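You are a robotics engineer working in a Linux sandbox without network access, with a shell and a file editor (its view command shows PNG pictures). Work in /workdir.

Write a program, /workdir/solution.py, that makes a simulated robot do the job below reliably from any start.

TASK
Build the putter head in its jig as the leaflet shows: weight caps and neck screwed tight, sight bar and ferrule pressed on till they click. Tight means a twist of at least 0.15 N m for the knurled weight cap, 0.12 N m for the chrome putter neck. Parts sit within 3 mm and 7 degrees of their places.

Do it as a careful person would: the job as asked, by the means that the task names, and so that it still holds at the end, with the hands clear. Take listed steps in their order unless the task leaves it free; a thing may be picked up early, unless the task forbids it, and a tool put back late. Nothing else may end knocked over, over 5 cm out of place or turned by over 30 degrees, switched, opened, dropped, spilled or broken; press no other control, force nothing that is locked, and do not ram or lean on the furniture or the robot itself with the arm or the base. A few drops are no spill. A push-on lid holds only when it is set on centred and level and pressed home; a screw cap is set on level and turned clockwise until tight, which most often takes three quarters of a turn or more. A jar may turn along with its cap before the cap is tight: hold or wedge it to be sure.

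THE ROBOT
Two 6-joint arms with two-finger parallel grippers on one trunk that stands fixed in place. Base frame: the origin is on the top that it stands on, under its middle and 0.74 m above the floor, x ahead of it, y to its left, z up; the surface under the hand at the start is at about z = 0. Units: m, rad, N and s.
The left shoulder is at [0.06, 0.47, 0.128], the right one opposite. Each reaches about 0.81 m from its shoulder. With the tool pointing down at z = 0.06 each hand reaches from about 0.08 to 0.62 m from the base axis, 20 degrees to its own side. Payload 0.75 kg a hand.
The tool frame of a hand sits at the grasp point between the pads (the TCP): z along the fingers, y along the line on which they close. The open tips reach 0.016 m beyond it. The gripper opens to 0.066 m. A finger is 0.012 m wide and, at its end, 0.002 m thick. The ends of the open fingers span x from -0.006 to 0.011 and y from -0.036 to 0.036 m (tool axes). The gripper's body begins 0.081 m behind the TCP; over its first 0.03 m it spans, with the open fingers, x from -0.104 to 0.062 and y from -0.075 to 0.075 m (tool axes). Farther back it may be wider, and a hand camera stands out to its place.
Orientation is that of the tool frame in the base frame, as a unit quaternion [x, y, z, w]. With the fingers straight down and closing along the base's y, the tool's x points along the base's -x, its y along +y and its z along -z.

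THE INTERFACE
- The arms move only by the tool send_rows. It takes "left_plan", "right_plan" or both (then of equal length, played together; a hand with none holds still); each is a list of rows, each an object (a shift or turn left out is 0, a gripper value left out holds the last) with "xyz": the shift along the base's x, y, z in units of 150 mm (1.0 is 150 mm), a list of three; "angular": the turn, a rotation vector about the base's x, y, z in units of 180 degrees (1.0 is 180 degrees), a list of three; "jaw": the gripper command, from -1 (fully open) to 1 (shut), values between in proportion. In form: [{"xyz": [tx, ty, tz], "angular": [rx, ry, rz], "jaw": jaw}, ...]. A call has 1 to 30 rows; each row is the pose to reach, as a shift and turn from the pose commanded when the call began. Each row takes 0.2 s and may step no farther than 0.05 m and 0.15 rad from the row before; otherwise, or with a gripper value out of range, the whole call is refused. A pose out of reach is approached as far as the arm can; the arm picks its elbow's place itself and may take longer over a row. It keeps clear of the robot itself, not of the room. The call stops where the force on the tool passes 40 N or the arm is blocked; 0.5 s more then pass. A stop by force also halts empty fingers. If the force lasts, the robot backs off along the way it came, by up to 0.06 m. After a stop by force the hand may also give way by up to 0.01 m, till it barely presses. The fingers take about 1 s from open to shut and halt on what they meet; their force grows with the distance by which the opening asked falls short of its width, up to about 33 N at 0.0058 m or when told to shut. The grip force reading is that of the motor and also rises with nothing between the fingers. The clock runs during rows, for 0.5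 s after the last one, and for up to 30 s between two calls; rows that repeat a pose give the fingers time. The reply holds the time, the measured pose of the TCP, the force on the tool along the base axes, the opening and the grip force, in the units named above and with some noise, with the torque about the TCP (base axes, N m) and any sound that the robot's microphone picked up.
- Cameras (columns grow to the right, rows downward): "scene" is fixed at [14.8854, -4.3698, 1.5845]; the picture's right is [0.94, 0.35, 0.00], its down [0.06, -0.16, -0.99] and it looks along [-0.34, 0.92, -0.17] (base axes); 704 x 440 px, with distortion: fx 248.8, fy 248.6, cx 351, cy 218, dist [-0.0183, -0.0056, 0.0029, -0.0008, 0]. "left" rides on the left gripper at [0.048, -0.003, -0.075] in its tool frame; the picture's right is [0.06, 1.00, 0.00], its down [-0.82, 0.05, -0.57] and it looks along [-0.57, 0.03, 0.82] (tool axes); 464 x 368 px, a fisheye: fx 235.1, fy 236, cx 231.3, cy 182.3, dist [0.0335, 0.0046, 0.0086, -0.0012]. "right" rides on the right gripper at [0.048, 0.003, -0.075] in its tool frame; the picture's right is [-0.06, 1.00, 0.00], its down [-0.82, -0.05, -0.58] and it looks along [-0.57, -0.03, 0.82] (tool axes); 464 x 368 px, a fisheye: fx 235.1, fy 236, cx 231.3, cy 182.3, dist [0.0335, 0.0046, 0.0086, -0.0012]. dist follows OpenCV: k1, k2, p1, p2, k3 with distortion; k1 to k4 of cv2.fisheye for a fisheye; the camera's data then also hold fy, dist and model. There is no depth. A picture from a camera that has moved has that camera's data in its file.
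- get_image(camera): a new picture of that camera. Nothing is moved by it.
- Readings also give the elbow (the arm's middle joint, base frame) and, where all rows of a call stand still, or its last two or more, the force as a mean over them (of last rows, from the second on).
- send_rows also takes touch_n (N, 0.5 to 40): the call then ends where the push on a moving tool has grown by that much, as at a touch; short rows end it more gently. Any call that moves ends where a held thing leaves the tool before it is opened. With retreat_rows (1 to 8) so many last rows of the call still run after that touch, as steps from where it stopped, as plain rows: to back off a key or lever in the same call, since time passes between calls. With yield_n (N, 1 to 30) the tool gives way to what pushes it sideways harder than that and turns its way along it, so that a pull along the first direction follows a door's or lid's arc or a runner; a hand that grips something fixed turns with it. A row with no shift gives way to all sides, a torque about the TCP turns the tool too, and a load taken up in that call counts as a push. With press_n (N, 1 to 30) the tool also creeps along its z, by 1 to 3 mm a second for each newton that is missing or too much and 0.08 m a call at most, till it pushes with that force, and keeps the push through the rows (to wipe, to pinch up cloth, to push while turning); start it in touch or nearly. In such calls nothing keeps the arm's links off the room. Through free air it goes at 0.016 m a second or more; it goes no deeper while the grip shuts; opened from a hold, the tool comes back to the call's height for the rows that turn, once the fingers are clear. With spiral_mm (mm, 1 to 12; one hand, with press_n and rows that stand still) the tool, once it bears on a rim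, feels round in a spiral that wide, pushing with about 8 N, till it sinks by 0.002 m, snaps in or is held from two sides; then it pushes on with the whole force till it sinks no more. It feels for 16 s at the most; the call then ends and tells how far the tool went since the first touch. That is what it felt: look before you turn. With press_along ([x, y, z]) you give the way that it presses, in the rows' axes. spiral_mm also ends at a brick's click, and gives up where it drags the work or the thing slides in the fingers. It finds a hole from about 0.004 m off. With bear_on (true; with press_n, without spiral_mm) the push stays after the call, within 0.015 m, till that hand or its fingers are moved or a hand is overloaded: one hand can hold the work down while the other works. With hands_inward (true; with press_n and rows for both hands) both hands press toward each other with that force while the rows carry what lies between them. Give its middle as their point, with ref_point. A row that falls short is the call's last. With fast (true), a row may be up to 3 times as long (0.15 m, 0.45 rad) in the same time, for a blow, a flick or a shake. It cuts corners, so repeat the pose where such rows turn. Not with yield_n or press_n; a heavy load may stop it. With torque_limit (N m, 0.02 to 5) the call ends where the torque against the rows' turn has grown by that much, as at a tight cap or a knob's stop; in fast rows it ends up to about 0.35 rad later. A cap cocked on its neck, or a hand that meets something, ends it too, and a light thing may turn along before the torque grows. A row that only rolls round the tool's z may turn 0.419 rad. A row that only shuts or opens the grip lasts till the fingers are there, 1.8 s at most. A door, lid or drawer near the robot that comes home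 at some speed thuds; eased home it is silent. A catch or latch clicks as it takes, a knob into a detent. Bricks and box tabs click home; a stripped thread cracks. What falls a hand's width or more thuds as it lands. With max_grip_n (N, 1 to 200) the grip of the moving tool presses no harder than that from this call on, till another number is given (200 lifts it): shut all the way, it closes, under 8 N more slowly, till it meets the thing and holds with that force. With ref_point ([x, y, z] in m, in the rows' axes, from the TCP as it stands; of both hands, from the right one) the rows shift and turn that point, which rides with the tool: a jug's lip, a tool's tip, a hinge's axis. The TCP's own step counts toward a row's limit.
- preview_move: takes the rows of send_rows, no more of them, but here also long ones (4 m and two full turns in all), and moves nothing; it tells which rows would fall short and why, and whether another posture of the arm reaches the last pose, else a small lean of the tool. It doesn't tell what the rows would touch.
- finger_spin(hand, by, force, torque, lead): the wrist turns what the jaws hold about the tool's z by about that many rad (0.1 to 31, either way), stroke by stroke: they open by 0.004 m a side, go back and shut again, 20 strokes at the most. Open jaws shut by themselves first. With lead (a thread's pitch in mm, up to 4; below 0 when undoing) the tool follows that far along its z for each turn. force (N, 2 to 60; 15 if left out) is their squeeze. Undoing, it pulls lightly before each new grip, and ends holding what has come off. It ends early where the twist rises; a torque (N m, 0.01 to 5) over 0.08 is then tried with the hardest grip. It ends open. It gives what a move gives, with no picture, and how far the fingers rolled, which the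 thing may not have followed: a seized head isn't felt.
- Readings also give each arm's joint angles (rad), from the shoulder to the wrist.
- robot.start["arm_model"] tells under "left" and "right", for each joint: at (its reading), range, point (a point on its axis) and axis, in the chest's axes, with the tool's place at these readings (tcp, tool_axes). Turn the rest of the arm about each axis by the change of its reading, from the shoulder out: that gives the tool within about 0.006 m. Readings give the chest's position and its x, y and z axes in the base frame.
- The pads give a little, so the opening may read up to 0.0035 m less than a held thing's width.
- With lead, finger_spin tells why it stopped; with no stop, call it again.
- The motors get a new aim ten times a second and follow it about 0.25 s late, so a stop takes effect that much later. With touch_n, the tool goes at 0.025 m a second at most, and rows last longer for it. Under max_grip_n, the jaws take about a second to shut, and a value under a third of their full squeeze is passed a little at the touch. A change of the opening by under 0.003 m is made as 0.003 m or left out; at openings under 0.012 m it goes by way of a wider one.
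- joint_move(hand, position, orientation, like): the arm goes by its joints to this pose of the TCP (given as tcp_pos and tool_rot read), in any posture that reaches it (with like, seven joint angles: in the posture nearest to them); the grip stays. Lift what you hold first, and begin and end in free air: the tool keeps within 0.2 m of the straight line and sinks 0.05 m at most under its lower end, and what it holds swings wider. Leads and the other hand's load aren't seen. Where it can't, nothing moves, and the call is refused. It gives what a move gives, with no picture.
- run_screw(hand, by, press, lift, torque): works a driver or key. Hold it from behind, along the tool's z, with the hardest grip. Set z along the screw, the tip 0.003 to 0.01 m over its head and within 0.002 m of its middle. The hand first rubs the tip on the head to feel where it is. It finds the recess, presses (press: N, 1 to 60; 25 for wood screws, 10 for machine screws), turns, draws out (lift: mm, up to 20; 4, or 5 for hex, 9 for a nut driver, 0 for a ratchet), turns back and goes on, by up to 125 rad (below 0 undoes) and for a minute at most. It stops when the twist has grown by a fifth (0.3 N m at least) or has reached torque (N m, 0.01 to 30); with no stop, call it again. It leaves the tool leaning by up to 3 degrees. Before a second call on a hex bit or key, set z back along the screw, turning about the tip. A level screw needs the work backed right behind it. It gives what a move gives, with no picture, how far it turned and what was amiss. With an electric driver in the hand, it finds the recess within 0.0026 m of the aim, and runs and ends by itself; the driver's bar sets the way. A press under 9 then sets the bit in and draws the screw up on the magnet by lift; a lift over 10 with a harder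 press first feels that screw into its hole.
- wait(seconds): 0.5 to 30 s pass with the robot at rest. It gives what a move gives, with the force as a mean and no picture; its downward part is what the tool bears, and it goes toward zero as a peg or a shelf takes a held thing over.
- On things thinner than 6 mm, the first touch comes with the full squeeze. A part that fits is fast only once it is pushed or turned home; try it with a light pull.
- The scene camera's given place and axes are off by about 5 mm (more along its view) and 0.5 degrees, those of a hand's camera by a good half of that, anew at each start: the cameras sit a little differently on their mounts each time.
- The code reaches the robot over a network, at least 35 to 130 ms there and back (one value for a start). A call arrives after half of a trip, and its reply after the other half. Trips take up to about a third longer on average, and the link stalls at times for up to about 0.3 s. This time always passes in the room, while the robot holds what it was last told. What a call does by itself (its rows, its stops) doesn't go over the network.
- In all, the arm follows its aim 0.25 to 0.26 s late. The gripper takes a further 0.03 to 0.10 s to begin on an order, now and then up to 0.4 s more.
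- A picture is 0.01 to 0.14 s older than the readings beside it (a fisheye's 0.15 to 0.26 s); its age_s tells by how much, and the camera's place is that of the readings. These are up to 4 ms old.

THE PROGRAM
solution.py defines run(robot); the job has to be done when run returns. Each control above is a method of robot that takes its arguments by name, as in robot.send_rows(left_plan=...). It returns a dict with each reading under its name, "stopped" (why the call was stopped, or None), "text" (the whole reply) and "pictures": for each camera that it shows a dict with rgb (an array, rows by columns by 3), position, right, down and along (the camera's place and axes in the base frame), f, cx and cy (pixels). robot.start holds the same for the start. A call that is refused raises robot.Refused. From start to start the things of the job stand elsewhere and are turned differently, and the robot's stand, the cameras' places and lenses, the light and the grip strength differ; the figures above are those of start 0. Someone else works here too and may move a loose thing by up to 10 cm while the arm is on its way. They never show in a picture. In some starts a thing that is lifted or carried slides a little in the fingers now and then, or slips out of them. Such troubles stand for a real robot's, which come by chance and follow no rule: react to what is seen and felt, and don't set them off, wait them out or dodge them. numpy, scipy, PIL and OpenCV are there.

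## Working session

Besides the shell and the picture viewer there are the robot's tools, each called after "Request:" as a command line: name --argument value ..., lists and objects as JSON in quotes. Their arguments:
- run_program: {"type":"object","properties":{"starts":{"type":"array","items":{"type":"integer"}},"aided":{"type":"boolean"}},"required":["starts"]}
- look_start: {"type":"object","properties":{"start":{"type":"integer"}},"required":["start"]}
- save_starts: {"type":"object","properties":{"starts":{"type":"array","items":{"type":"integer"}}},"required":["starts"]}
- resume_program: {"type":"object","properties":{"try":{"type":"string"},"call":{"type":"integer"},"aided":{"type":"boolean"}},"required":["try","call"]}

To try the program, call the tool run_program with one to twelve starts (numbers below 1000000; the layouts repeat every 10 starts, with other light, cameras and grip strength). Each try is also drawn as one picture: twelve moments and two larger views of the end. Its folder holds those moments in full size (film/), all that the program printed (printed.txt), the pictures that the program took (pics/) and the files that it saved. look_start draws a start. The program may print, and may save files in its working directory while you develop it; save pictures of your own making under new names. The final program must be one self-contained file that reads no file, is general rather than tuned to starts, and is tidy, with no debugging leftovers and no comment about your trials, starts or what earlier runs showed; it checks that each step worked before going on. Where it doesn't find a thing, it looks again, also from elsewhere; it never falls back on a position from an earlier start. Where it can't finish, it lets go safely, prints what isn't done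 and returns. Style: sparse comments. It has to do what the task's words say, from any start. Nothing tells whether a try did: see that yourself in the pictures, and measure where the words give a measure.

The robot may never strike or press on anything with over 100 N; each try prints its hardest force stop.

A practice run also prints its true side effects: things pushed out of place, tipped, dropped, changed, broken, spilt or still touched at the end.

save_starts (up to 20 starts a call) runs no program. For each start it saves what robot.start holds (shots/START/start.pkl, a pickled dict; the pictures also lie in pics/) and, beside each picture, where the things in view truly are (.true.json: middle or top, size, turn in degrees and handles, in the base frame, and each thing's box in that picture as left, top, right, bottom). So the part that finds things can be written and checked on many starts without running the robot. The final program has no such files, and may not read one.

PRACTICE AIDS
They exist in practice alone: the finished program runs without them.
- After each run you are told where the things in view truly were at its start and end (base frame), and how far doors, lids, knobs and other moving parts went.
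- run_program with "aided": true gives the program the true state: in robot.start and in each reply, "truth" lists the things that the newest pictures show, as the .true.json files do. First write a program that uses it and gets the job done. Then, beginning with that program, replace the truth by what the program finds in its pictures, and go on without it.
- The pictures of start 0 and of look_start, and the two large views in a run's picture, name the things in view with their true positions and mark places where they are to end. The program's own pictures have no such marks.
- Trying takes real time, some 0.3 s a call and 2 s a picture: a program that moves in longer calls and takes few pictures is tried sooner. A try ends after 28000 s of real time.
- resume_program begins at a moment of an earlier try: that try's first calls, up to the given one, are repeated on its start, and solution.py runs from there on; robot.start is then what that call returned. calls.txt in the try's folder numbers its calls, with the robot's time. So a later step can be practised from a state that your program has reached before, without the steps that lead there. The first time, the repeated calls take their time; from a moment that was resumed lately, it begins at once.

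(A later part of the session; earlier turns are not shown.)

```bash
cd /workdir && cat src/f_cell.py
```

```text
# ---------------------------------------------------------------- ways to hold each part

# Where the fingertips go in the part's frame (mm), the heading of the closing line (degrees), the width there.
GRIPS = {
    "frame": [((0, -12, 7), 0, 13.6)],
    "damper": [((0, 0, 8), 90, 10), ((0, 0, 8), 0, 40)],
    "face insert": [((0, 0, 15), 90, 4)],
    "brass ring": [((0, 0, 2), 0, 26)],
    "red ring": [((0, 0, 2), 0, 26)],
    "weight cap": [((0, 0, 3), 0, 24)],
    "crown plate": [((0, 24, 1), 0, 34)],
    "sight bar": [((0, 0, 5), 0, 10), ((0, 0, 5), 90, 54)],
    "neck": [((0, 0, 3), 0, 16)],
    "ferrule": [((0, 0, 5), 0, 14)],
}
# The turns (degrees about x, y) by which a part can come to lie otherwise than upright.
LYING = {"damper": [(90, 0)], "face insert": [(90, 0)], "sight bar": [(0, 90), (0, -90), (0, 180)],
         "brass ring": [(90, 0)], "red ring": [(90, 0)], "weight cap": [(90, 0), (180, 0)],
         "neck": [(0, 93.6)], "ferrule": [(90, 0), (180, 0)]}
LEANING = {"brass ring": [(45, 0)], "red ring": [(45, 0)], "weight cap": [(45, 0), (135, 0)]}
# How well the parts that are hard to make out show at best, where others reach 1.
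FAINT = {"frame": 0.7, "weight cap": 0.55, "neck": 0.5}
UPRIGHT = (0, 0)
REVERSIBLE = ("damper", "face insert", "sight bar")
SCREWED = ("weight cap", "neck")
LEANS, TIPPING = (0, -12, 12, -20, 20, -28, 28, -35, 35, -42, 42), (-40, -44, 48)
STEEP = 25  # from this lean on, the camera looks too level to tell how far off a gripped part lies
HOVER, LOOKOUT = 0.045, 0.33


class Hold:
    """The tool's pose in the frame of the part that it grips."""

    def __init__(self, T, width, lean, cost):
        self.T, self.width, self.lean = T, width, lean
        self.cost = cost + 0.08 * abs(lean) + 0.5 * (lean > 0) + 0.7 * (lean != 0)


def pointing(closing, lean):
    """Fingers down, closing along a heading; a positive lean lowers the camera's side (degrees)."""
    return rot(UP * (closing - 90) * DEG) @ rot([0, -lean * DEG, 0]) @ DOWN


def holds(name, leans=LEANS, grips=None):
    found = []
    for k, (tips, closing, width) in enumerate(grips or GRIPS[name]):
        for flip, lean in product((0,) if name in ROUND else (0, 180), leans):
            R, place = pointing(closing + flip, lean), (np.array(tips) + UP * 5 * abs(np.sin(lean * DEG))) * MM
            found.append(Hold(pose(place - R @ (SCREW_TIPS if name in SCREWED and not lean else TIPS), R), width * MM, lean, 0.7 * k))
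    return found


def middle_holds(part, leans):
    """Holds round the middle of a part, whichever way it lies."""
    body, found = Body(part.name, part.solids, resting(part, posture(part))), []
    for closing in (0, 90, 180, 270):
        axis = rot(UP * closing * DEG)[:, 0]
        for lean, depth in product(leans, (3, 1, -1, -4, -7)):
            R = pointing(closing, lean)
            width, above = (2 * (0.1 - cast([body], body.middle() + R[:, 2] * d * MM + 0.1 * axis, -axis[None])[0][0])
                            for d in (0, min(0, depth - 2)))
            if width < 0.056 and (depth > -2 or above > 0.96 * width):
                T = pose(body.middle() - R @ (TIPS - UP * depth * MM), R)
                found.append(Hold(inv(body.T) @ T, width, lean, 0.4 * (3 - depth)))
    return found


def likenesses(name, T):
    """The poses that are as good as T, with a slight liking for T itself."""
    turns = range(0, 360, 60 if name == "neck" else 30) if name in ROUND else (0, 180) if name in REVERSIBLE else (0,)
    return [(T @ at_mm(0, 0, 0, a), 0.5 * (name in REVERSIBLE and a > 0)) for a in turns]


def postures(part):
    return [UPRIGHT] + LYING.get(part.name, [])


def posture(part):
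    return max(postures(part), key=lambda turn: rot(np.r_[turn, 0] * DEG)[2] @ part.world()[2, :3])


def respun(part):
    """The part's pose; if it is round and on its side, rolled so that it can be tipped about a level axis."""
    T = part.T
    if part.name not in ROUND or abs(T[2, 2]) > 0.95:
        return T
    up = resting(part, LYING[part.name][0])[2]
    return T @ flat(0, 0, 0, np.arctan2(T[2, 1], T[2, 0]) - np.arctan2(up[1], up[0]))


def resting(body, turn=UPRIGHT):
    """The body's pose when it lies turned like this on the table, with its middle over the origin."""
    R = rot(np.r_[turn, 0] * DEG)
    P = body.corners @ R.T
    return pose(-np.r_[(P.min(0) + P.max(0))[:2] / 2, P[:, 2].min()], R)


# ---------------------------------------------------------------- the work cell

class Cell:
    """The arms among the things on the table: where these are, and how to get about."""

    def __init__(self, robot):
        self.robot, self.kit = robot, Kit()
        self.arms = [Arm(robot, side, robot.start) for side in ("right", "left")]
        self.fixtures = [self.kit.leaflet, Body("mast", [Cylinder(0, 0, 57, 0, 700, BLACK)])]
        self.bases = [Body("base", [Cylinder(0, 0, 115, 0, 25, BLACK)], flat(*arm.chain.shoulder[:2])) for arm in self.arms]
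        self.landmarks = self.kit.stands + [self.kit.plate]
        self.bearings = Bearings(self.arms, self.landmarks)
        self.missing, self.unconfirmed, self.strays, self.mirages, self.tried = set(), set(), set(), [], []

    def busy(self):
        return min(self.arms, key=lambda arm: arm.parked)

    def things(self, *but):
        return [b for b in self.kit.bodies if b not in self.missing and b not in but]

    def scene(self, arm):
        return self.things() + [self.kit.leaflet] + arm.bodies

    def family(self, body):
        return [b for b in self.things() if b.rides_on(body)]

    def obstacles(self, *but):
        return self.things(*but) + self.fixtures + self.bases

    def overviews(self):
        """The scene camera's picture, then the hands' from high up and to all sides; each with what stands in its way."""
        pic = self.robot.get_image(camera="scene")["pictures"]["scene"]
        yield View(pic, Body("camera", [], camera_pose(pic))), []
        for arm in self.arms:
            arm.believe()
            arm.line(arm.reachable(raised(arm.tool.T, LOOKOUT - arm.tool.T[2, 3]), 0.04), opening=WIDEST)
            arm.follow([arm.angles(pose((0.33, arm.chain.shoulder[1], LOOKOUT), DOWN))])
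        for arm in self.arms:
            aside, arm.parked = arm.q, False
            q = arm.angles(pose((0.3, 0.4 * arm.chain.shoulder[1], LOOKOUT), DOWN))
            for roll in (2.4, 0.8, -0.8, -2.4):
                arm.follow([np.r_[q[:5], roll]], hold=2)
                yield arm.still(arm.look())
            arm.follow([aside])

    def search(self, stands):
        """Finds stands anywhere on the table, each with all that is on it; returns the pictures that it took."""
        best, shots = {stand: Match(stand.T, 0.4, None) for stand in stands}, []
        for view, hand in self.overviews():
            shots.append((view, hand))
            plan = Plan(view, hand, (0.3, 0), np.array([0.42, 0.7]), 0.004, 0.01)
            for stand in stands:
                family, spread = self.family(stand), sigma(6, 6, rz=5) + bool(hand) * sigma(8, 8, 8, 3, 3)
                for stand.T in sightings(plan, family, np.arange(0, 360, 7.5) * DEG, 4):
                    match = fit(view, family + hand, family, stand, spread, reaches=(7, 4, 2))
                    match.share *= plan.pick(plan.seen, apply(match.T, stand.corners)[None]).mean() ** 0.5
                    match.T = levelled(match.T, view.eye())
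                    note("search", len(shots), stand.name, match.share, show(match.T))  # dev
                    best[stand] = max(best[stand], match, key=lambda m: m.share)
                stand.T = best[stand].T
            if min(match.share for match in best.values()) > 0.55 and not hand:
                break
        for stand, match in best.items():
            if match.spread is None:
                raise Failed(f"the {stand.name} is nowhere to be seen")
        return shots

    def survey(self):
        """Finds everything, and makes sure from close by which way round the jig stands."""
        kit, plans = self.kit, []
        for arm in self.arms:
            arm.calibrate(self.robot.start["pictures"][arm.side])
        shots = self.search(kit.stands)
        SHOTS[:] = [(v.camera.T.copy(), [b.T for b in h]) for v, h in shots]  # dev
        for view, hand in shots:
            if hand:
                match = fit(view, kit.bodies + hand, kit.bodies, view.camera, sigma(6, 6, 6, 3, 3, 3), reaches=(10, 7, 4, 2))
                view.camera.T = match.T
                note("camera", match.share)  # dev
            if not hand or match.share > 0.4:
                plans.append(Plan(view, kit.bodies + hand, (0.45, 0), np.array([0.6, 0.8]), 0.005))
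        kit.leaflet.T = leaflet_pose(plans, kit.jig.T[:2, 3])
        note("leaflet", show(kit.leaflet.T))  # dev
        arm, T = self.vantage(kit.jig.T[:3, 3], 0.0)
        self.travel(arm, T, WIDEST)
        view, ways = arm.look(), []
        for kit.jig.T in (kit.jig.T, kit.jig.T @ at_mm(0, 0, 0, 180)):
            ways.append((self.bearing(arm, view, kit.jig).share, kit.jig.T))
        note("ways", [w[0] for w in ways])  # dev
        kit.jig.T = max(ways, key=lambda way: way[0])[1]
        kit.leaflet.attach(kit.jig)
        if not self.orient(arm, view, kit.jig):
            raise Failed("the jig isn't found")

    # ------------------------------------------------------------ planning

    def nearby(self, T, *but):
        return [b for b in self.obstacles(*but) if b in self.fixtures or norm(b.world()[:2, 3] - T[:2, 3]) < 0.3]

    def effort(self, arm, T, width, part, stretch=6 * MM):
        """How awkward it is to come down to this tool pose; infinite where it can't be done."""
        spare = min(arm.chain.spare(T), arm.chain.spare(raised(T, HOVER)))
        q = arm.angles(T) if spare > stretch else None
        if q is None or abs(q[5]) > 2.8 or q[4] < 0.25:
            return np.inf
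        fingers, hand, links = arm.room(q, width + 5 * MM, self.nearby(T, part))
        own = norm((apply(T, PALM_POINTS) - arm.chain.shoulder)[:, :2]).min() - 0.083
        if fingers < 0.3 * MM or hand < -3 * MM or links < -20 * MM or own < 0:
            return np.inf
        failures = sum(norm(gap(T, old) * [1, 1, 1, 0.03, 0.03, 0.03]) < 0.006 for old in self.tried)
        tight = sum(3 * max(0, 1 - d / 0.03) ** 2 for d in (min(hand, links), spare, 2 * own)) + 20 * (links < -10 * MM)
        return 2 / (1 + fingers / MM) + tight + 0.2 * q[5] ** 2 + 2 * failures

    def easiest(self, arm, hold, part, poses):
        return min(((self.effort(arm, T @ hold.T, hold.width, part) + cost, T) for T, cost in poses), key=lambda c: c[0])

    def carry_plan(self, part, choices, starts, ends, limit=np.inf):
        """The cost, arm, hold, start and end of the easiest carry from one of some poses to one of some others."""
        best = (limit,)
        for hold, arm in product(sorted(choices, key=lambda h: h.cost), self.arms) if ends else ():
            if hold.cost < best[0]:
                first, start = self.easiest(arm, hold, part, starts)
                if hold.cost + first < best[0]:
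                    second, end = self.easiest(arm, hold, part, ends)
                    if hold.cost + first + second < best[0]:
                        best = (hold.cost + first + second, arm, hold, start, end)
        return best

    def free_spots(self, part, arms, count=3, ample=0.04):
        """Bare places on the table that these arms reach."""
        P = np.array([(x, y, 0.004) for x in np.arange(0.06, 0.5, 0.02) for y in np.arange(-0.4, 0.4, 0.02)])
        size = norm(apply(resting(part, posture(part)), part.corners)[:, :2]).max()
        room = np.min([b.distance(P) for b in self.obstacles(part)], axis=0) - size
        spare = np.min([[arm.chain.spare(pose(p + UP * HOVER, DOWN)) for p in P] for arm in arms], axis=0)
        score = np.minimum(room, ample) + np.minimum(spare, ample) - 0.1 * norm(P - self.kit.jig.T[:3, 3])
        score[(room < 0.012) | (self.fixtures[1].distance(P) < 0.1)] = -np.inf
        spots = []
        while len(spots) < count and score.max() > -np.inf:
            spots.append(P[score.argmax()] * [1, 1, 0])
            score[norm(P - spots[-1]) < 0.05] = -np.inf
        return spots

    def next_carry(self, part, goal):
        """The arm, hold, start and end of the next carry, and whether it ends at the goal or on the table."""
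        turn, direct = posture(part), False
        starts = likenesses(part.name, part.world())[:None if part.name in ROUND and max(turn) % 180 == 0 else 1]
        steady = part.parent in (None, self.kit.board, self.kit.rest) and tilt_of(part.world()) < 2 * DEG
        if turn != UPRIGHT:
            plan = self.tipping_plan(part, starts, turn)
        elif steady or part is self.kit.insert:
            plan, direct = self.placing_plan(part, starts, goal)
        else:
            plan = None
        if not plan and turn == UPRIGHT and part is not self.kit.insert:
            spots = sum((self.free_spots(part, [arm], 2) for arm in self.arms), [])
            ends = [(flat(*P, yaw * DEG) @ resting(part), 0) for P in spots for yaw in range(0, 360, 45)]
            plan, direct = self.carry_plan(part, holds(part.name) + middle_holds(part, LEANS[:5]), starts, ends)[1:], False
        if not plan:
            raise Failed(f"no arm reaches the {part.name} and its place")
        note("plan", part.name, turn, plan[0].side, "lean", plan[1].lean, "w", plan[1].width / MM, direct, show(plan[2] @ plan[1].T), show(plan[3] @ plan[1].T))  # dev
        return *plan, direct

    def placing_plan(self, part, starts, goal):
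        """The carry to the goal, or the first of two by way of the table where that is much easier."""
        choices, ends = holds(part.name), likenesses(part.name, goal)
        cost, *plan = self.carry_plan(part, choices, starts, ends)
        direct = True
        for P in self.free_spots(part, self.arms) if cost > 5 and part is not self.kit.insert else ():
            for yaw in (0,) if part.name in ROUND else (0, 90, 180, 270):
                stop = likenesses(part.name, flat(*P, yaw_of(goal) + yaw * DEG) @ resting(part))[:len(starts)]
                second = self.carry_plan(part, choices, stop, ends, cost - 3)
                first = self.carry_plan(part, choices, starts, stop, cost - 3 - second[0]) if len(second) > 1 else second
                if len(first) > 1:
                    cost, plan, direct = first[0] + second[0] + 3, first[1:], False
        return plan, direct

    def tipping_plan(self, part, starts, turn):
        """The carry that tips a fallen part a quarter turn toward upright, or takes it to where there is room for that."""
        after = resting(part, tuple(a // 2 for a in turn) if max(turn) == 180 else UPRIGHT)
        spots = sum((self.free_spots(part, [arm], 3, 0.09) for arm in self.arms), [])
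        places = [flat(*P, yaw * DEG) for P in spots for yaw in range(0, 360, 30)]
        tipping = [h for h in middle_holds(part, TIPPING) if (after @ h.T)[2, 2] < -0.5]
        cost, *plan = self.carry_plan(part, tipping, starts, [(raised(T @ after, MM), 4 * norm((T - self.kit.jig.T)[:2, 3])) for T in places], 18)
        if plan or not tipping:
            return plan
        stops = [T @ resting(part, turn) for T in places]
        ready = [self.carry_plan(part, tipping, [(T, 0)], [(raised(T, 0.02), 0)], 30)[0] for T in stops]
        ends = sorted(zip(stops, ready), key=lambda end: end[1])[:12]
        return self.carry_plan(part, middle_holds(part, LEANS[:7]), starts, ends)[1:]

    # ------------------------------------------------------------ moving about

    def climb(self, arm, q):
        """Joint angles from q straight up, till the hand and its load are above all that stands close by."""
        T, P = arm.pose(q), arm.outline(q, arm.width)[0][0]
        low = np.vstack([P[P[:, 2] < P[:, 2].min() + 0.015], apply(T, TIPS)])
        tops = np.vstack([apply(b.world(), b.corners) for b in self.things(arm.held)])
        close = norm(tops[:, None, :2] - low[:, :2]).min(1) < 0.02
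        need, path = tops[close, 2].max(initial=0) + 0.008 - low[:, 2].min(), [q]
        for dz in np.arange(0.01, need + 0.009, 0.01):
            step = arm.angles(arm.reachable(raised(T, dz)), path[-1])
            path += [] if step is None else [step]
        return path

    def route(self, arm, goal):
        """Joint angles from here to the goal's, lifted so that the hand clears everything on the way."""
        up, down = self.climb(arm, arm.q), self.climb(arm, goal)[::-1]
        begin, end, things, best = up[-1], down[0], self.obstacles(arm.held), (-np.inf, None)
        for lift, pull in ((0, 0), (0.015, 0), (0.03, 0), (0.06, 0.03), (0.1, 0.06), (0.16, 0.1), (0.24, 0.12)):
            path = []
            for k in np.linspace(0, 1, int(np.abs(end - begin).max() / 0.1) + 5)[1:-1]:
                step = begin + k * (end - begin)
                T, arch = arm.pose(step), min(1.0, 4 * k, 4 * (1 - k))
                T[2, 3] = max(T[2, 3], arm.pose(begin)[2, 3] * (1 - k) + arm.pose(end)[2, 3] * k) + lift * arch
                T[:3, 3] += unit((arm.chain.shoulder - T[:3, 3]) * [1, 1, 0]) * pull * arch
                lifted = arm.angles(arm.reachable(T), step)
                path.append(step if lifted is None else lifted)
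            checks = np.vstack([np.linspace(a, b, 3)[1:] for a, b in zip([begin] + path, path + [end])])
            room = np.array([arm.room(c, arm.width, things) for c in checks])
            margin = (room - np.minimum(0.02, np.linspace(room[0], room[-1], len(room)) - 0.004)).min()
            if margin > best[0]:
                best = (margin, path)
            if margin >= 0:
                break
        note("route", arm.side, lift, best[0] / MM, room.min() / MM, len(up), len(down))  # dev
        return up[1:] + best[1] + down

    def travel(self, arm, goal, opening=None):
        other = self.arms[arm is self.arms[0]]
        if not other.parked:
            self.park(other)
        if norm(goal[:3, 3] - arm.tool.T[:3, 3]) > 0.06:
            arm.believe()
        q, arm.parked = arm.angles(arm.reachable(goal)), False
        if q is None:
            raise Failed(f"the {arm.side} arm can't reach")
        arm.follow(self.route(arm, q), opening=opening, hold=2)

    def park(self, arm):
        outward = np.sign(arm.chain.shoulder[1])
        T = pose(arm.chain.shoulder * [1, 1, 0] + [0.27, 0.1 * outward, 0.2], rot(UP * 0.35 * outward) @ DOWN)
        arm.follow(self.route(arm, arm.angles(T)))
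        arm.parked = True

    # ------------------------------------------------------------ seeing

    def landmark(self, P):
        """The thing on the table, if any, that an arm can take its bearings from near this point."""
        lying = [b for b in self.landmarks if b.parent is None and b not in self.missing]
        nearest = min(lying, key=lambda b: b.distance(P))
        return nearest if nearest.distance(P) < 0.06 else None

    def bearing(self, arm, view, stand):
        """The tool's pose as told by a stand in its picture."""
        marks, scene, spread = self.family(stand), self.scene(arm), self.bearings.spread(arm, stand)
        match = fit(view, scene, marks, arm.tool, spread, reaches=(5, 3, 2))
        if match.share < 0.45 or np.trace(spread[:3, :3]) > 0.005 ** 2:
            nudges = grid(x=(30, 3), y=(30, 3), z=(8, 4), rz=(6, 3))
            match = best_fit(view, scene, marks, arm.tool, spread + sigma(8, 8, rz=2), nudges, (8, 5, 3, 2), 0.04)
        return match

    def orient(self, arm, view, stand):
        """Corrects the arm's pose by a stand in its picture; tells whether the stand was seen."""
        match = self.bearing(arm, view, stand)
        note("orient", arm.side, stand.name, match.share, show6(gap(match.T, arm.tool.T)), "global", show6(gap(match.T, arm.chain.pose(arm.q + arm.offset))))  # dev
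        if match.share > 0.35:
            self.bearings.update(arm, stand, match)
        return match.share > 0.35

    def locate(self, arm, part, reach):
        """Looks where a part is thought to lie and corrects its place."""
        view, stand = arm.look(), self.landmark(part.middle())
        seen = self.orient(arm, view, stand) if stand else False
        if stand in (self.kit.board, self.kit.rest) and not seen and reach > 20:
            arm.rise(0.08)
            self.park(arm)
            self.search([stand])
            self.bearings.forget(stand)
            raise Failed(f"the {stand.name} has been moved")
        if stand is not part:
            nudges = grid(x=(reach, 1 + reach / 48), y=(reach, 1 + reach / 48))
            match = best_fit(view, self.scene(arm), [part], part, sigma(2, 2, rz=3), nudges, loyalty=0.1)
            note("locate", part.name, match.share, show6(gap(match.T, part.T)))  # dev
            far = norm(gap(match.T, part.T)[:3]) > 0.012
            seen = match.share > (0.42 if tilt_of(part.world()) < 20 * DEG else 0.3) + 0.15 * far
            part.T = match.T if seen else part.T
        snap(arm, "locate " + part.name)  # dev
        return seen

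    def check_hold(self, arm, view):
        """Corrects the held part's pose for any sliding in the fingers, which is mostly downward."""
        part, scene = arm.held, self.scene(arm)
        swing = 0.2 if part.name in ROUND and part is not self.kit.neck else 3
        down = np.r_[-arm.tool.T[2, :3], 0, 0, 0]
        nudges = grid(z=(8, 1), ry=(15, 3) if swing > 1 else 0)
        nudges = nudges * [1, 1, 0, 1, 1, 1] + np.outer(nudges[:, 2], down)
        spread = sigma(0.1 * swing, 0.3, 0, 0.2, swing, 0.2) + np.outer(down, down) * MM ** 2
        match = best_fit(view, scene, [part], part, spread, nudges, loyalty=0.1)
        note("hold", part.name, match.share, show6(gap(match.T, part.T)), arm.width / MM)  # dev
        if match.share < 0.45:
            nudges = grid(x=(6, 1), z=(8, 1), ry=(15, 3) if swing > 1 else 0)
            slid = best_fit(view, scene, [part], part, sigma(2, 0.3, 3, 0.3, 2 * swing, 0.3), nudges)
            note(" slid?", slid.share, show6(gap(slid.T, part.T)))  # dev
            match = slid if slid.share > match.share + 0.15 else match
        part.T = match.T if match.share > 0.35 else part.T

    def vantage(self, centre, heading, ahead=0.04, height=0.1):
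        """An arm and a tool pose from which its camera looks down on a point."""
        options = []
        for arm, turn, lean, back in product(self.arms, np.arange(-180, 180, 30) * DEG, (0, 20 * DEG), (0, 0.05, 0.1)):
            inward = unit((arm.chain.shoulder - centre) * [1, 1, 0])
            T = flat(*centre[:2] + back * inward[:2], height, turn) @ pose((ahead - 0.2 * lean, 0, 0), pointing(90, lean / DEG))
            cost = self.effort(arm, raised(T, -0.02), WIDEST, None) + 30 * back + 2 * lean
            options.append((cost + 1.5 * abs(wrap(turn - heading)) + 2 * arm.parked, arm, T))
        cost, arm, T = min(options, key=lambda o: o[0])
        return (arm, T) if cost < 20 else (None, None)

    def shot(self, centre, turn, *place):
        """A picture of a point with the hand turned on by an angle, and the hand as it stood then; None if out of reach."""
        arm, T = self.vantage(centre, yaw_of(self.busy().tool.T @ pose(R=DOWN)) + turn * DEG, *place)
        if arm is None:
            return None
        self.travel(arm, T, WIDEST)
        view, stand = arm.look(), self.landmark(centre * [1, 1, 0])
        if stand:
            self.orient(arm, view, stand)
        view, hand = arm.still(view)
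        for body in [view.camera] + hand:
            body.attach(stand)
        snap(arm, "shot")  # dev
        return view, hand + self.fixtures + self.bases

    def guesses(self, shot, part, centre, half):
        """Poses in which a part would cover the likeliest patches of a picture, round a point."""
        (view, hiders), things, found = shot, self.things(), []
        plan = Plan(view, hiders, centre, half, 0.0012, 0.015, things + hiders)
        for turn in postures(part) + LEANING.get(part.name, []):
            part.T = resting(part, turn)
            spins = np.arange(0, 1 if part.name in ROUND and max(turn) % 180 == 0 else 360, 12) * DEG
            rise = UP * 1.5 * part.middle()[2]
            for part.T in sightings(plan, [part], spins, 3, 0.2):
                seen = part.middle() * [1, 1, 0] + UP * plan.z
                ray = unit(seen - view.eye())
                foot = view.eye() - rise + ray * cast(things, view.eye() - rise, ray[None])[0]
                part.T = pose(foot - seen * [1, 1, 0]) @ part.T
                found += beds(part, things, view.eye())
        return found

    def likelihood(self, shot, part, reach):
        """Fits a missing part to a picture near where it is put; tells how well it is seen there."""
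        view, scene, part.T = shot[0], self.things() + shot[1], respun(part)
        tilt = np.clip(20 * norm(part.T[2, :3] - resting(part, posture(part))[2, :3]) - 0.4, 0, 10)
        nudges = grid(x=(reach, 1), y=(reach, 1), rz=(8, 4) if reach > 4 else 0)
        spread = sigma(reach, reach, tilt / 4, tilt, tilt, 2 * reach)
        part.T = best_fit(view, scene + [part], [part], part, spread, nudges, (5, 3, 2), 0).T
        part.T = respun(part)
        core = 0.8 * apply(part.T, part.corners) + 0.2 * part.middle()
        if min(b.distance(core).min() for b in self.obstacles()) < -2.5 * MM:
            return 0.0
        score = new_edges(view, scene, part) * new_colours(view, scene, part) / 0.65 / FAINT.get(part.name, 1)
        score *= 0.4 + 0.6 * view.inside(view.project(core)).mean()
        return score * (0.5 if part in self.kit.caps and wrong_way_round(view, part) else 1)

    def rank(self, shots, part, poses):
        """Scores and poses, best first, fitted to the first picture and checked in the others."""
        ranked = []
        for part.T in poses:
            scores, T, middle = [self.likelihood(shots[0], part, 6)], part.T, part.middle()
            for shot in shots[1:] if scores[0] > 0.2 else ():
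                scores.append(self.likelihood(shot, part, 4) * np.exp(-0.5 * (norm(part.middle() - middle) / 0.004) ** 2))
                part.T = T
            doubts = sum(norm(middle - P) < 0.004 and posture(part) == turn for P, turn in self.mirages)
            ranked.append((sum(scores) / len(shots) * 0.6 ** doubts * (1 - 0.1 * tilt_of(T) / np.pi), T))
            note("  rank", part.name, posture(part), show(T), middle / MM, scores, doubts)  # dev
        return sorted(ranked, key=lambda r: -r[0])

    def find(self, part, hints=()):
        """Looks for a missing part, first where it was last and then farther off, and confirms it from another side."""
        last, part.parent, best = part.middle() * [1, 1, 0], None, (0.28, None)
        around = [np.array([x, y, 0]) for x in (0.12, 0.3, 0.45) for y in np.arange(-0.6, 0.61, 0.2)]
        around.sort(key=lambda P: norm(P - last))
        for centre, turn, height in [(last, 0, 0.12), (last, 180, 0.12), (last, 90, 0.15)] + [(P, 0, 0.16) for P in around[:14]]:
            first = self.shot(centre, turn, 0.015, height)
            near = [T for T in hints if norm(T[:2, 3] - centre[:2]) < 0.1]
            ranked = self.rank([first], part, self.guesses(first, part, centre, 0.16) + near) if first else [(0, None)]
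            if ranked[0][0] < 0.28:
                continue
            part.T = ranked[0][1]
            centre = part.middle()
            second = self.shot(centre, 120, -0.005, 0.09)
            if second:
                poses = self.guesses(second, part, centre, 0.05) + [T for _, T in ranked[:3]] + near
                ranked = self.rank([second, first], part, poses)
            best = max(best, ranked[0], key=lambda r: r[0])
            part.T = ranked[0][1]  # dev
            note("find", part.name, ranked[0][0], posture(part), show(part.T))  # dev
            snap(self.busy(), "find " + part.name)  # dev
            if best[0] > 0.5:
                break
        if best[1] is None:
            part.T = pose(last)
            raise Failed(f"the {part.name} is nowhere to be seen")
        things, part.T = self.things(), best[1]
        under = cast(things, part.middle() + UP, -UP[None])[3][0]
        part.attach(things[under] if under >= 0 else None)
        self.missing.discard(part)
        self.unconfirmed.add(part)
        self.strays.add(part)
        if part in self.landmarks:
            self.bearings.forget(part)
```

```bash
cd /workdir && cat src/e_arm.py && cat tools/build.py tools/devtail.py
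```

```text
# ---------------------------------------------------------------- arms

class Chain:
    """Kinematics of one six-joint arm in the base frame."""
    JOINTS = [0, 1, 3, 4, 5, 6]

    def __init__(self, start, side):
        m = start["arm_model"][side]
        chest = pose(start["chest position"], np.array(start["chest axes"]).T)
        self.zero, self.range = (np.array(m[k], float)[self.JOINTS] for k in ("at", "range"))
        self.points = apply(chest, np.array(m["point"])[self.JOINTS])
        self.axes = unit(np.array(m["axis"])[self.JOINTS]) @ chest[:3, :3].T
        self.tool = chest @ pose(m["tcp"], orthogonal(np.array(m["tool_axes"]).T))
        self.upright, points, axes = self.frames(np.zeros(6))
        self.shoulder, self.wrist = points[1], apply(inv(self.upright), points[4])
        self.links = points[2] - points[1], points[4] - points[2]
        self.length = norm(np.array(self.links)).sum()
        self.signs = np.sign(axes[range(6), [2, 1, 1, 2, 1, 2]])

    def frames(self, q):
        """The tool's pose, and each joint's point and axis."""
        T, points, axes = np.eye(4), [], []
        for p, a, R in zip(self.points, self.axes, rot(self.axes * (q - self.zero)[:, None])):
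            points.append(apply(T, p))
            axes.append(T[:3, :3] @ a)
            T = T @ pose(p - R @ p, R)
        return T @ self.tool, np.array(points), np.array(axes)

    def pose(self, q):
        return self.frames(q)[0]

    def jacobian(self, q):
        T, points, axes = self.frames(q)
        return T, np.vstack([np.cross(axes, T[:3, 3] - points).T, axes.T])

    def spare(self, goal):
        """How much farther the wrist could stretch."""
        return self.length - norm(apply(goal, self.wrist) - self.shoulder)

    def solve(self, goal, near=None):
        """The elbow-up joint angles that reach the goal, or None."""
        to = apply(goal, self.wrist) - self.shoulder
        d, (a, b) = norm(to), norm(np.array(self.links))
        if not 0.1 < d < a + b - 0.3 * MM:
            return None
        heading, lean = np.arctan2(to[1], to[0]), np.arctan2(norm(to[:2]), to[2])
        upper = lean - np.arccos((a * a + d * d - b * b) / (2 * a * d)) - np.arctan2(*self.links[0][[0, 2]])
        fore = lean + np.arccos((b * b + d * d - a * a) / (2 * b * d)) - np.arctan2(*self.links[1][[0, 2]])
        hand = Rotation.from_euler("ZY", [heading, fore]).inv() * Rotation.from_matrix(goal[:3, :3] @ self.upright[:3, :3].T)
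        q = np.r_[heading, upper, fore - upper, hand.as_euler("ZYZ")] * self.signs
        if near is not None:
            q = near + wrap(q - near)
        for _ in range(2):
            T, J = self.jacobian(q)
            q = q + np.linalg.solve(J.T @ J + 1e-7 * np.eye(6), J.T @ gap(goal, T))
        return q


TIP, WIDEST, DOWN = 16.15 * MM, 66 * MM, np.diag([-1.0, 1.0, -1.0])
TIPS, SCREW_TIPS = np.array([2.7 * MM, 0, TIP]), np.array([0.8 * MM, 0, TIP])
STIFFNESS, ROLL = np.array([117.0, 230.0, 230.0, 27.0, 36.0, 13.5]), np.eye(6)[5]
STILL = 0.25e-3
FINGER_POINTS = np.vstack([np.linspace(s.starts[:4], s.starts[4:8], 10).reshape(-1, 3) for s in sum(finger_solids(1), [])[:2]])
FINGER_POINTS = np.vstack([FINGER_POINTS, (FINGER_POINTS[::2] + FINGER_POINTS[1::2]) / 2])
PALM_POINTS = np.array([(x, y, z) for x in range(-100, 63, 16) for y in range(-75, 76, 15) for z in (-83, -111)
                        if abs(y) <= 30 or abs(x) <= 36] + [(x, y, -64) for x in (36, 56) for y in (-14, 0, 14)]) * MM


def wrist_step(J, lever, span, shift):
    """The wrist's turns that shift a point level (x, y, and yaw times span), and how much each of them does."""
    wrist = np.vstack([(J[:3] + np.cross(J[3:].T, lever).T)[:2], J[5] * span])[:, 3:]
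    step = np.linalg.solve(wrist.T @ wrist + 1e-5 * np.eye(3), wrist.T @ shift)
    return step, np.abs(step) * norm(wrist.T)


class Arm:
    """One arm. Its joints sag and stick, so each command leads the wanted angle by `sag` and `slack`."""

    def __init__(self, robot, side, start):
        self.robot, self.side = robot, side
        self.chain = Chain(start, side)
        self.offset, self.shift, self.slack = np.zeros(6), np.eye(4), np.zeros(6)
        self.tool = Body("tool", [])
        self.fingers, self.bodies = [], []
        for s in (1, -1):
            finger, knuckle = finger_solids(s)
            self.fingers.append(Body("finger", finger, None, self.tool))
            self.bodies += [self.fingers[-1], Body("knuckle", knuckle, None, self.fingers[-1])]
        self.camera = Body("camera", [], inv(self.chain.tool) @ camera_pose(start["pictures"][side]), self.tool)
        self.held, self.parked, self.clicked, self.opening = None, False, False, WIDEST
        self.read(start)
        self.aim = self.q + self.sag(self.q)

    def read(self, reply):
        q = np.array(reply[self.side + "_joint angles"], float)[Chain.JOINTS]
        T, J = self.chain.jacobian(q)
        told = pose(reply[self.side + "_tcp_pos"], Rotation.from_quat(reply[self.side + "_tool_rot"]).as_matrix())
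        trust = np.array([4.0, 4.0, 4.0, 0.4, 0.4, 0.4]) ** 2
        self.q = q + np.linalg.solve((J.T * trust) @ J + np.eye(6), J.T @ (trust * gap(told, T)))
        self.force, self.torque = (np.array(reply[self.side + key], float) for key in ("_ft_force", "_wrist_torque"))
        self.width = reply[self.side + "_gripper_width"]
        self.stopped = reply["stopped"] or ("out of reach" if "hand out of reach" in reply["text"] else "")
        self.clicked |= any(sound in str(reply.get("heard")) for sound in ("snap", "click"))
        self.tool.T = self.pose(self.q)
        for s, finger in zip((1, -1), self.fingers):
            finger.T = pose((0, s * self.width / 2, 0))

    def pose(self, q):
        return self.shift @ self.chain.pose(q + self.offset)

    def jacobian(self, q):
        T, J = self.chain.jacobian(q + self.offset)
        return self.shift @ T, J

    def believe(self, T=None):
        """Takes T as the tool's true pose hereabouts; without T, goes by the joints alone."""
        self.shift = np.eye(4) if T is None else T @ inv(self.chain.pose(self.q + self.offset))
        self.tool.T = self.pose(self.q)

    def angles(self, goal, near=None):
        """The readings at which the tool is truly at the goal, or None."""
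        q = self.chain.solve(inv(self.shift) @ goal, near)
        if q is None:
            return None
        q = q - self.offset
        return q if ((q > self.chain.range[:, 0] + 0.04) & (q < self.chain.range[:, 1] - 0.04)).all() else None

    def levers(self, q):
        T, points, axes = self.chain.frames(q)
        return np.einsum("ijk,ik->ij", np.cross(np.array([points[2], points[4], T[:3, 3]]) - points[:, None], UP), axes)

    def sag(self, q):
        weights = [[0, 0, 0], [22, 31, -2], [0, 0, 36], [0, 0, 16], [0, 0, 16], [0, 0, 0]]
        return (self.levers(q) * weights).sum(1) * 1e-3

    def play(self, q):
        return np.array([4.0, 1.5 + 22.4 * abs(self.levers(q)[1, 1]), 8.8, 2.0, 2.0, 5.0]) * 1e-3

    def send(self, aims, opening=None, hold=1, pace=0.125, **options):
        """Sends joint commands as rows, cut into steps and calls of the allowed size."""
        steps, last = [], self.aim
        for aim in aims:
            d = gap(self.chain.pose(aim), self.chain.pose(last))
            n = int(max(3.2 * norm(d[:3]), norm(d[3:]), np.abs(aim - last).max()) / pace) + 1
            steps += list(np.linspace(last, aim, n + 1)[1:])
            last = aim
        steps += [last] * hold
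        for first in range(0, len(steps), 24):
            origin, rows = self.chain.pose(self.aim), []
            for aim in steps[first:first + 24]:
                d = gap(self.chain.pose(aim), origin)
                rows.append({"xyz": (d[:3] / 0.15).tolist(), "angular": (d[3:] / np.pi).tolist()})
                if opening is not None:
                    rows[-1]["jaw"] = float(np.clip(1 - 2 * opening / WIDEST, -1, 1))
            self.read(self.robot.send_rows(**{self.side + "_plan": rows}, **options))
            self.aim, self.opening = aim, self.opening if opening is None else opening
            if self.stopped:
                self.resync()
            if self.held and (self.width < 1.5 * MM or "left the tool" in self.stopped):
                part, self.held = self.held, None
                raise Lost(f"the {part.name} slipped out of the fingers")
            if self.stopped:
                return False
        return True

    def resync(self):
        """Reckons the command anew from the motors' load, after the robot has changed it by itself."""
        load = self.chain.jacobian(self.q)[1].T @ np.r_[self.force, self.torque]
        self.aim, self.slack = self.q + self.sag(self.q) - load / STIFFNESS, np.zeros(6)

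    def follow(self, path, touching=False, **options):
        """Runs through joint angles; in free air it then learns where the command stands."""
        aims, before = [], self.q
        last = before
        for q in path:
            stride = q - last
            slack = np.sign(stride) * self.play(q) * (np.abs(stride) > STILL)
            if not aims and np.abs(slack - self.slack).max() > 3e-3:
                aims.append(last + self.sag(last) + 0.8 * slack)
            aims.append(q + self.sag(q) + slack)
            last = q
        if not self.send(aims, **options):
            raise Failed(f"the {self.side} arm was stopped")
        self.slack = slack
        if not touching:
            play, lead = self.play(self.q), self.aim - self.q - self.sag(self.q)
            moved = np.where(np.abs(stride) > 2e-3, stride, self.q - before)
            expected = np.where(np.abs(self.q - before) > 1.5e-3, np.sign(moved) * play, np.clip(lead, -play, play))
            self.aim = self.aim + min(0.9, 0.35 + 4 * np.abs(self.q - before).max()) * (expected - lead)

    def line(self, goal, step=0.01, **options):
        d = gap(goal, self.tool.T)
        n = int(max(norm(d[:3]) / step, norm(d[3:]) / 0.1)) + 1
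        path = [self.angles(nudged(self.tool.T, d * k / n), self.q) for k in range(1, n + 1)]
        if any(q is None for q in path):
            raise Failed(f"the {self.side} arm can't reach")
        self.follow(path, **options)

    def rise(self, dz, **options):
        """Goes straight up, or as nearly so as the arm's reach lets it."""
        self.line(self.reachable(raised(self.tool.T, dz)), **options)

    def reachable(self, T, spare=2.5 * MM):
        """The pose, drawn in level toward the shoulder as far as is needed to reach it."""
        to = apply(inv(self.shift) @ T, self.chain.wrist) - self.chain.shoulder
        most = np.sqrt(max(0.01, (self.chain.length - spare) ** 2 - to[2] ** 2))
        return pose(T[:3, 3] - unit(to * [1, 1, 0]) * max(0, norm(to[:2]) - most), T[:3, :3])

    def dipped(self, point, z):
        """The joint angles at which the shoulder alone has brought a point of the tool to a height."""
        T, J = self.jacobian(self.q)
        rate = J[2, 1] + np.cross(J[3:, 1], T[:3, :3] @ point)[2]
        return self.q + np.eye(6)[1] * (z - apply(T, point)[2]) / rate

    def steer(self, goal, point, within, above=0.0, span=0.0, tries=14):
        """Moves single joints till a dip from `above` would bring the point to where the goal has it."""
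        want, coarse = apply(goal, point), 0
        for k in range(tries + 1):
            high = apply(self.tool.T, point)[2] - want[2] - above
            T, J = self.jacobian(self.dipped(point, want[2]))
            lever, turn = T[:3, :3] @ point, gap(goal, T)[3:]
            miss = np.r_[(want - apply(T, point))[:2], turn[2] * span]
            astray = norm(miss[:2]) > 3 * MM or norm(turn[:2]) > 1.2 * DEG
            if k == tries or coarse > 3 or not (astray or abs(high) > 1.2 * MM or norm(miss) > within * (1 + k / tries)):
                break
            if astray or abs(high) > 1.2 * MM:
                coarse += 1
                self.line(raised(goal, above)) if astray else self.follow([self.dipped(point, want[2] + above)])
            else:
                step, effect = wrist_step(J, lever, span, miss)
                self.follow([self.q + np.r_[0, 0, 0, step * (effect >= min(0.6 * within, effect.max()))]])
        note(" steer", k, coarse, miss / MM, high / MM, turn / DEG)  # dev
        return abs(high) < 2.5 * MM and norm(miss) < 2 * MM

    def push(self, point, force, hold=2):
        """Bears down on what stops a point of the tool, by leading each joint as far as its spring needs."""
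        T, J = self.jacobian(self.q)
        lift = J[2] + np.cross(J[3:].T, T[:3, :3] @ point)[:, 2]
        return self.send([self.q + self.sag(self.q) - lift * force / STIFFNESS], hold=hold, pace=0.03)

    def wiggle(self, point, first, last):
        """Leads a point of the tool round a level spiral, from one radius (mm) to another, and back to the middle."""
        T, J = self.jacobian(self.q)
        ring = [np.array([np.cos(k * np.pi / 4), np.sin(k * np.pi / 4), 0]) * r * MM for k, r in enumerate(np.linspace(first, last, 22))]
        self.send([self.aim + np.r_[0, 0, 0, wrist_step(J, T[:3, :3] @ point, 0.1, shift)[0]] for shift in ring] + [self.aim])

    def twist(self, angle):
        """Rolls the wrist; tells the torque that then acts against a clockwise turn."""
        if not self.send([self.aim + ROLL * angle]):
            raise Failed(f"the {self.side} arm was stopped")
        return self.torque[2]

    def ease(self):
        """Takes the load off the joints where they stand."""
        self.slack = np.zeros(6)
        self.send([self.q + self.sag(self.q)], pace=0.04)

    def open(self, width=WIDEST):
        self.held = None
        self.send([self.aim], opening=width, hold=2)

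    def let_go(self, wider=8 * MM):
        """Frees the fingers from what they grip, without leaving them wedged between its neighbours."""
        self.held, width = None, self.width
        self.ease()
        if self.opening == 0:
            self.open(min(WIDEST, width + wider))
        if self.width < self.opening - 2 * MM:
            self.open(max((width + self.width) / 2, self.width - 3 * MM))

    def look(self):
        return View(self.robot.get_image(camera=self.side)["pictures"][self.side], self.camera)

    def still(self, view):
        """A view and the hand that it shows, both kept where they now are."""
        view.camera, *hand = [Body(b.name, b.solids, b.world()) for b in [self.camera] + self.bodies]
        return view, hand

    def calibrate(self, pic):
        """Finds the camera's place on the gripper from the fingers in its picture."""
        view, nudges = View(pic, self.camera), grid(x=(7, 0.5), y=(7, 0.5), z=(6, 2))
        self.camera.T = best_fit(view, self.bodies, self.fingers, self.camera, sigma(3, 3, 3, 0.2, 0.2, 0.2), nudges, (8, 4, 3, 2), 0).T

    def outline(self, q, width):
        """Spheres (centres, radius) round the fingers with their load, the palm, the wrist, the forearm and the upper arm."""
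        T, points, axes = self.chain.frames(q + self.offset)
        fingers = [(FINGER_POINTS + [0, width / 2, 0]) * [1, s, 1] for s in (1, -1)]
        fingers += [apply(self.held.T, self.held.corners)] if self.held else []
        along = np.linspace(0, 1, 24)[:, None]
        upper = rot(axes[1] * -0.197 * self.chain.signs[1]) @ (points[2] - points[1]) * 0.98
        return [(apply(self.shift @ T, np.vstack(fingers)), 0.0), (apply(self.shift @ T, PALM_POINTS), 0.006),
                (points[4] + 0.45 * along[::3] * (T[:3, 3] - points[4]), 0.036),
                (points[2] + along * (points[4] - points[2]), 0.036), (points[1] + along * upper, 0.02)]

    def room(self, q, width, things):
        """The least gaps to the things and the table: of the fingers, of the hand, and of the arm's links."""
        groups = self.outline(q, width)
        P = np.vstack([points for points, _ in groups])
        d = np.min([P[:, 2] + 0.5 * MM] + [b.distance(P) for b in things], axis=0)
        cuts = np.cumsum([len(points) for points, _ in groups])
        gaps = [part.min() - radius for part, (_, radius) in zip(np.split(d, cuts), groups)]
        return np.array([gaps[0], min(gaps[1:3]), min(gaps[3:])])


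class Bearings:
    """A Kalman filter over the arms' joint offsets and the poses of the things that they take their bearings from."""

    def __init__(self, arms, stands):
        self.slots = {thing: slice(6 * k, 6 * k + 6) for k, thing in enumerate(arms + stands)}
        self.P = np.zeros((6 * len(self.slots),) * 2)
        for arm in arms:
            J = arm.chain.jacobian(arm.chain.solve(pose(arm.chain.shoulder * [1, 0.3, 0] + [0.25, 0, 0.05], DOWN)))[1][:3]
            known = np.diag(1 / np.array([0.025, 0.012, 0.015, 0.045, 0.025, 0.045]) ** 2) + J.T @ J / 0.005 ** 2
            self.P[self.slots[arm], self.slots[arm]] = np.linalg.inv(known)
        for a in stands:
            for b in stands:
                self.P[self.slots[a], self.slots[b]] = sigma(9, 9) + (a is b) * sigma(4, 4, rz=1.5)

    def forget(self, stand, xy=10, yaw=4):
        slot = self.slots[stand]
        self.P[slot], self.P[:, slot] = 0, 0
        self.P[slot, slot] = sigma(xy, xy, rz=yaw)

    def link(self, arm, stand):
        T, J = arm.jacobian(arm.q)
        H = np.zeros((6, len(self.P)))
        H[:, self.slots[arm]], H[:, self.slots[stand]] = J, -np.eye(6)
        H[:3, self.slots[stand].stop - 1] = np.cross(T[:3, 3] - stand.T[:3, 3], UP)
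        return H

    def spread(self, arm, stand):
        """The covariance of the tool's pose as seen from the stand."""
        H = self.link(arm, stand)
        return H @ self.P @ H.T + sigma(1, 1, 1, 0.25, 0.25, 0.25)

    def update(self, arm, stand, match):
        miss, before = gap(match.T, arm.chain.pose(arm.q + arm.offset)), stand.T
        if miss @ np.linalg.solve(self.spread(arm, stand) + match.spread, miss) > 60:
            note("  FORGET", stand.name, show6(miss))  # dev
            self.forget(stand)
        H = self.link(arm, stand)
        gain = self.P @ H.T @ np.linalg.inv(self.spread(arm, stand) + match.spread)
        self.P = self.P - gain @ H @ self.P
        for thing, slot in self.slots.items():
            if isinstance(thing, Arm):
                thing.offset = thing.offset + gain[slot] @ miss
                thing.believe()
            elif thing.parent is None:
                thing.T = nudged(thing.T, gain[slot] @ miss * [1, 1, 0, 0, 0, 1])
        arm.believe(stand.T @ inv(before) @ match.T)
"""build.py dev|final [last=N] [resume=RUN:START:STEP] [extra.py ...]"""
import sys,glob,pickle,base64
mode=sys.argv[1] if len(sys.argv)>1 else 'dev'
opt=dict(a.split('=') for a in sys.argv[2:] if '=' in a)
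s=''.join(open(f).read() for f in sorted(glob.glob('/workdir/src/*.py')))
if mode=='final':
    s=''.join(l for l in s.splitlines(True) if not l.rstrip().endswith('# dev'))
else:
    s+=open('/workdir/tools/devtail.py').read()
    s+=f"\nLAST = {opt.get('last',99)}\nRESUME = None\n"
    if 'resume' in opt:
        r,st,k=opt['resume'].split(':')
        c=pickle.load(open(f'/workdir/runs/{int(r):03d}_start{st}/log.pkl','rb'))['ckpt'][int(k)]
        s+=f"RESUME = pickle.loads(base64.b64decode({base64.b64encode(pickle.dumps(c))!r}))\n";print('resume at call',c['call'])
    s+=''.join(open(a).read() for a in sys.argv[2:] if '=' not in a)
compile(s,'solution.py','exec')
open('/workdir/solution.py','w').write(s);print(len(s.splitlines()),'lines')


import pickle, time, traceback, base64
np.set_printoptions(suppress=True, linewidth=200, precision=2)
CALLS, SNAPS, CELL, CKPT, TRUTH = [], [], [], {}, []
SKIP, BUDGET, SHOTS = False, 1500, []


class Spent(BaseException):
    pass


def show(T):
    flip = T[2, 2] < 0
    S = T @ pose(R=DOWN) if flip else T
    return "(%.1f %.1f %.1f y%.1f t%.1f)" % (*(T[:3, 3] / MM), yaw_of(S) / DEG, tilt_of(S) / DEG)


def show6(d):
    return "[%.2f %.2f %.2f | %.2f %.2f %.2f]" % (*(d[:3] / MM), *(d[3:] / DEG))


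LOG = open("notes.txt", "w")


def note(*a):
    print("#%d" % len(CALLS), *[("%.2f" % x if isinstance(x, (float, np.floating)) else [round(float(y), 2) for y in x] if isinstance(x, list) else x) for x in a], file=LOG, flush=True)


KEY = {"frame": "frame", "face insert": "insert", "damper": "damper", "brass ring": "brass", "red ring": "red weight", "weight cap": "cap",
       "crown plate": "crown", "sight bar": "sight", "neck": "neck", "ferrule": "ferrule", "peg board": "board", "plate rest": "rest"}


def truth_of(body):
    c = [t for t in TRUTH if KEY.get(body.name, "?") in t["name"]]
    if not c:
        return "no truth"
    t = min(c, key=lambda t: norm(np.array(t["centre"]) - body.middle()))
    return "true %s yaw %s tilt %s, est-true %s" % (np.array(t["centre"]) / MM, t["yaw"], t["tilt"], ((body.middle() - t["centre"]) / MM).round(1))


def snap(arm, tag):
    c = CELL[0]
    n = max(i for i, k in enumerate(CALLS) if k[0] == "get_image") + 1
    SNAPS.append(dict(n=n, side=arm.side, tag=tag, cam=arm.camera.T.copy(), tool=arm.tool.T.copy(), width=arm.width, q=arm.q.copy(), truth=list(TRUTH),
                      bodies=[b.world().copy() for b in c.kit.bodies + [c.kit.leaflet]], held=c.kit.bodies.index(arm.held) if arm.held else None))
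    if TRUTH and CURRENT:
        note("  truth", tag, show(CURRENT[0].world()), truth_of(CURRENT[0]))


class Recorder:
    def __init__(self, robot):
        self.robot, self.start, self.Refused = robot, robot.start, robot.Refused

    def __getattr__(self, name):
        def call(**k):
            if len(CALLS) > BUDGET:
                raise Spent()
            r = getattr(self.robot, name)(**k)
            CALLS.append((name, k, {a: b for a, b in r.items() if a != "pictures"}))
            if r.get("truth"):
                TRUTH[:] = r["truth"]["things"] if isinstance(r["truth"], dict) else r["truth"]
            extra = [l for l in r["text"].split("\n") if not l.startswith(("time", "left", "right", "chest", "head ", "stops so far")) or "out of reach" in l]
            if name != "get_image" and (extra or r["stopped"]):
                note("REPLY", name, r["stopped"], "|", " / ".join(extra))
            return r
        return call


real_run, real_init, real_install, real_prepare = run, Cell.__init__, Job.install, Job.survey
CURRENT, DONE = [], []
ARM_STATE = ("offset", "shift", "slack", "aim", "parked")


def init(self, robot):
    CELL.append(self)
    if RESUME:
        now, robot.start = robot.start, RESUME["start"]
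    real_init(self, robot)
    if RESUME:
        robot.start = now


def state(job):
    B = job.kit.bodies + [job.kit.leaflet]
    start = dict(job.robot.start if not RESUME else RESUME["start"])
    start["pictures"] = {k: {a: b for a, b in p.items() if a != "rgb"} for k, p in start["pictures"].items()}
    start.pop("truth", None)
    return dict(start=start, bodies=[(b.T.copy(), B.index(b.parent) if b.parent in B else None) for b in B], P=job.bearings.P.copy(),
                arms=[({k: np.copy(getattr(a, k)) for k in ARM_STATE}, a.camera.T.copy()) for a in job.arms],
                missing=[B.index(b) for b in job.missing], done=len(DONE), call=len(CALLS) + (RESUME["call"] if RESUME else 0))


def prepare(job):
    if not RESUME:
        return real_prepare(job)
    B = job.kit.bodies + [job.kit.leaflet]
    for b, (T, p) in zip(B, RESUME["bodies"]):
        b.T, b.parent = T, None if p is None else B[p]
    job.bearings.P, job.missing = RESUME["P"], {B[k] for k in RESUME["missing"]}
    for a, (s, cam) in zip(job.arms, RESUME["arms"]):
        for k in ARM_STATE:
            setattr(a, k, s[k] if s[k].ndim else bool(s[k]))
        a.camera.T = cam
        if a.side + "_tcp_pos" in job.robot.start:
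            a.read(job.robot.start)


def install(job, seat):
    if RESUME and len(DONE) < RESUME["done"] or len(DONE) >= LAST:
        return DONE.append(None)
    CKPT[len(DONE)] = state(job)
    pickle.dump(dict(calls=CALLS, snaps=SNAPS, start=job.robot.start, ckpt=CKPT), open("log.pkl", "wb"))
    CURRENT[:] = [seat.part]
    n = len(CALLS)
    note("=== STEP", len(DONE), seat.part.name)
    try:
        real_install(job, seat)
        DONE.append("%s:%d" % (seat.part.name[:5], len(CALLS) - n))
    except (Failed, job.robot.Refused) as e:
        note("STEP FAILED", seat.part.name, e)
        DONE.append("%s:FAILED" % seat.part.name[:5])
        if not SKIP or seat.part is job.kit.frame:
            raise


Cell.__init__, Job.install, Job.survey = init, install, prepare


def run(robot):
    t = time.process_time()
    try:
        real_run(Recorder(robot))
    except (Exception, Spent):
        note(traceback.format_exc())
        print(traceback.format_exc()[-400:])
    pickle.dump(dict(calls=CALLS, snaps=SNAPS, start=robot.start, ckpt=CKPT, shots=SHOTS), open("log.pkl", "wb"))
    print(*[d for d in DONE if d], "calls", len(CALLS), "pics", sum(c[0] == "get_image" for c in CALLS), "cpu %.0f" % (time.process_time() - t))
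```

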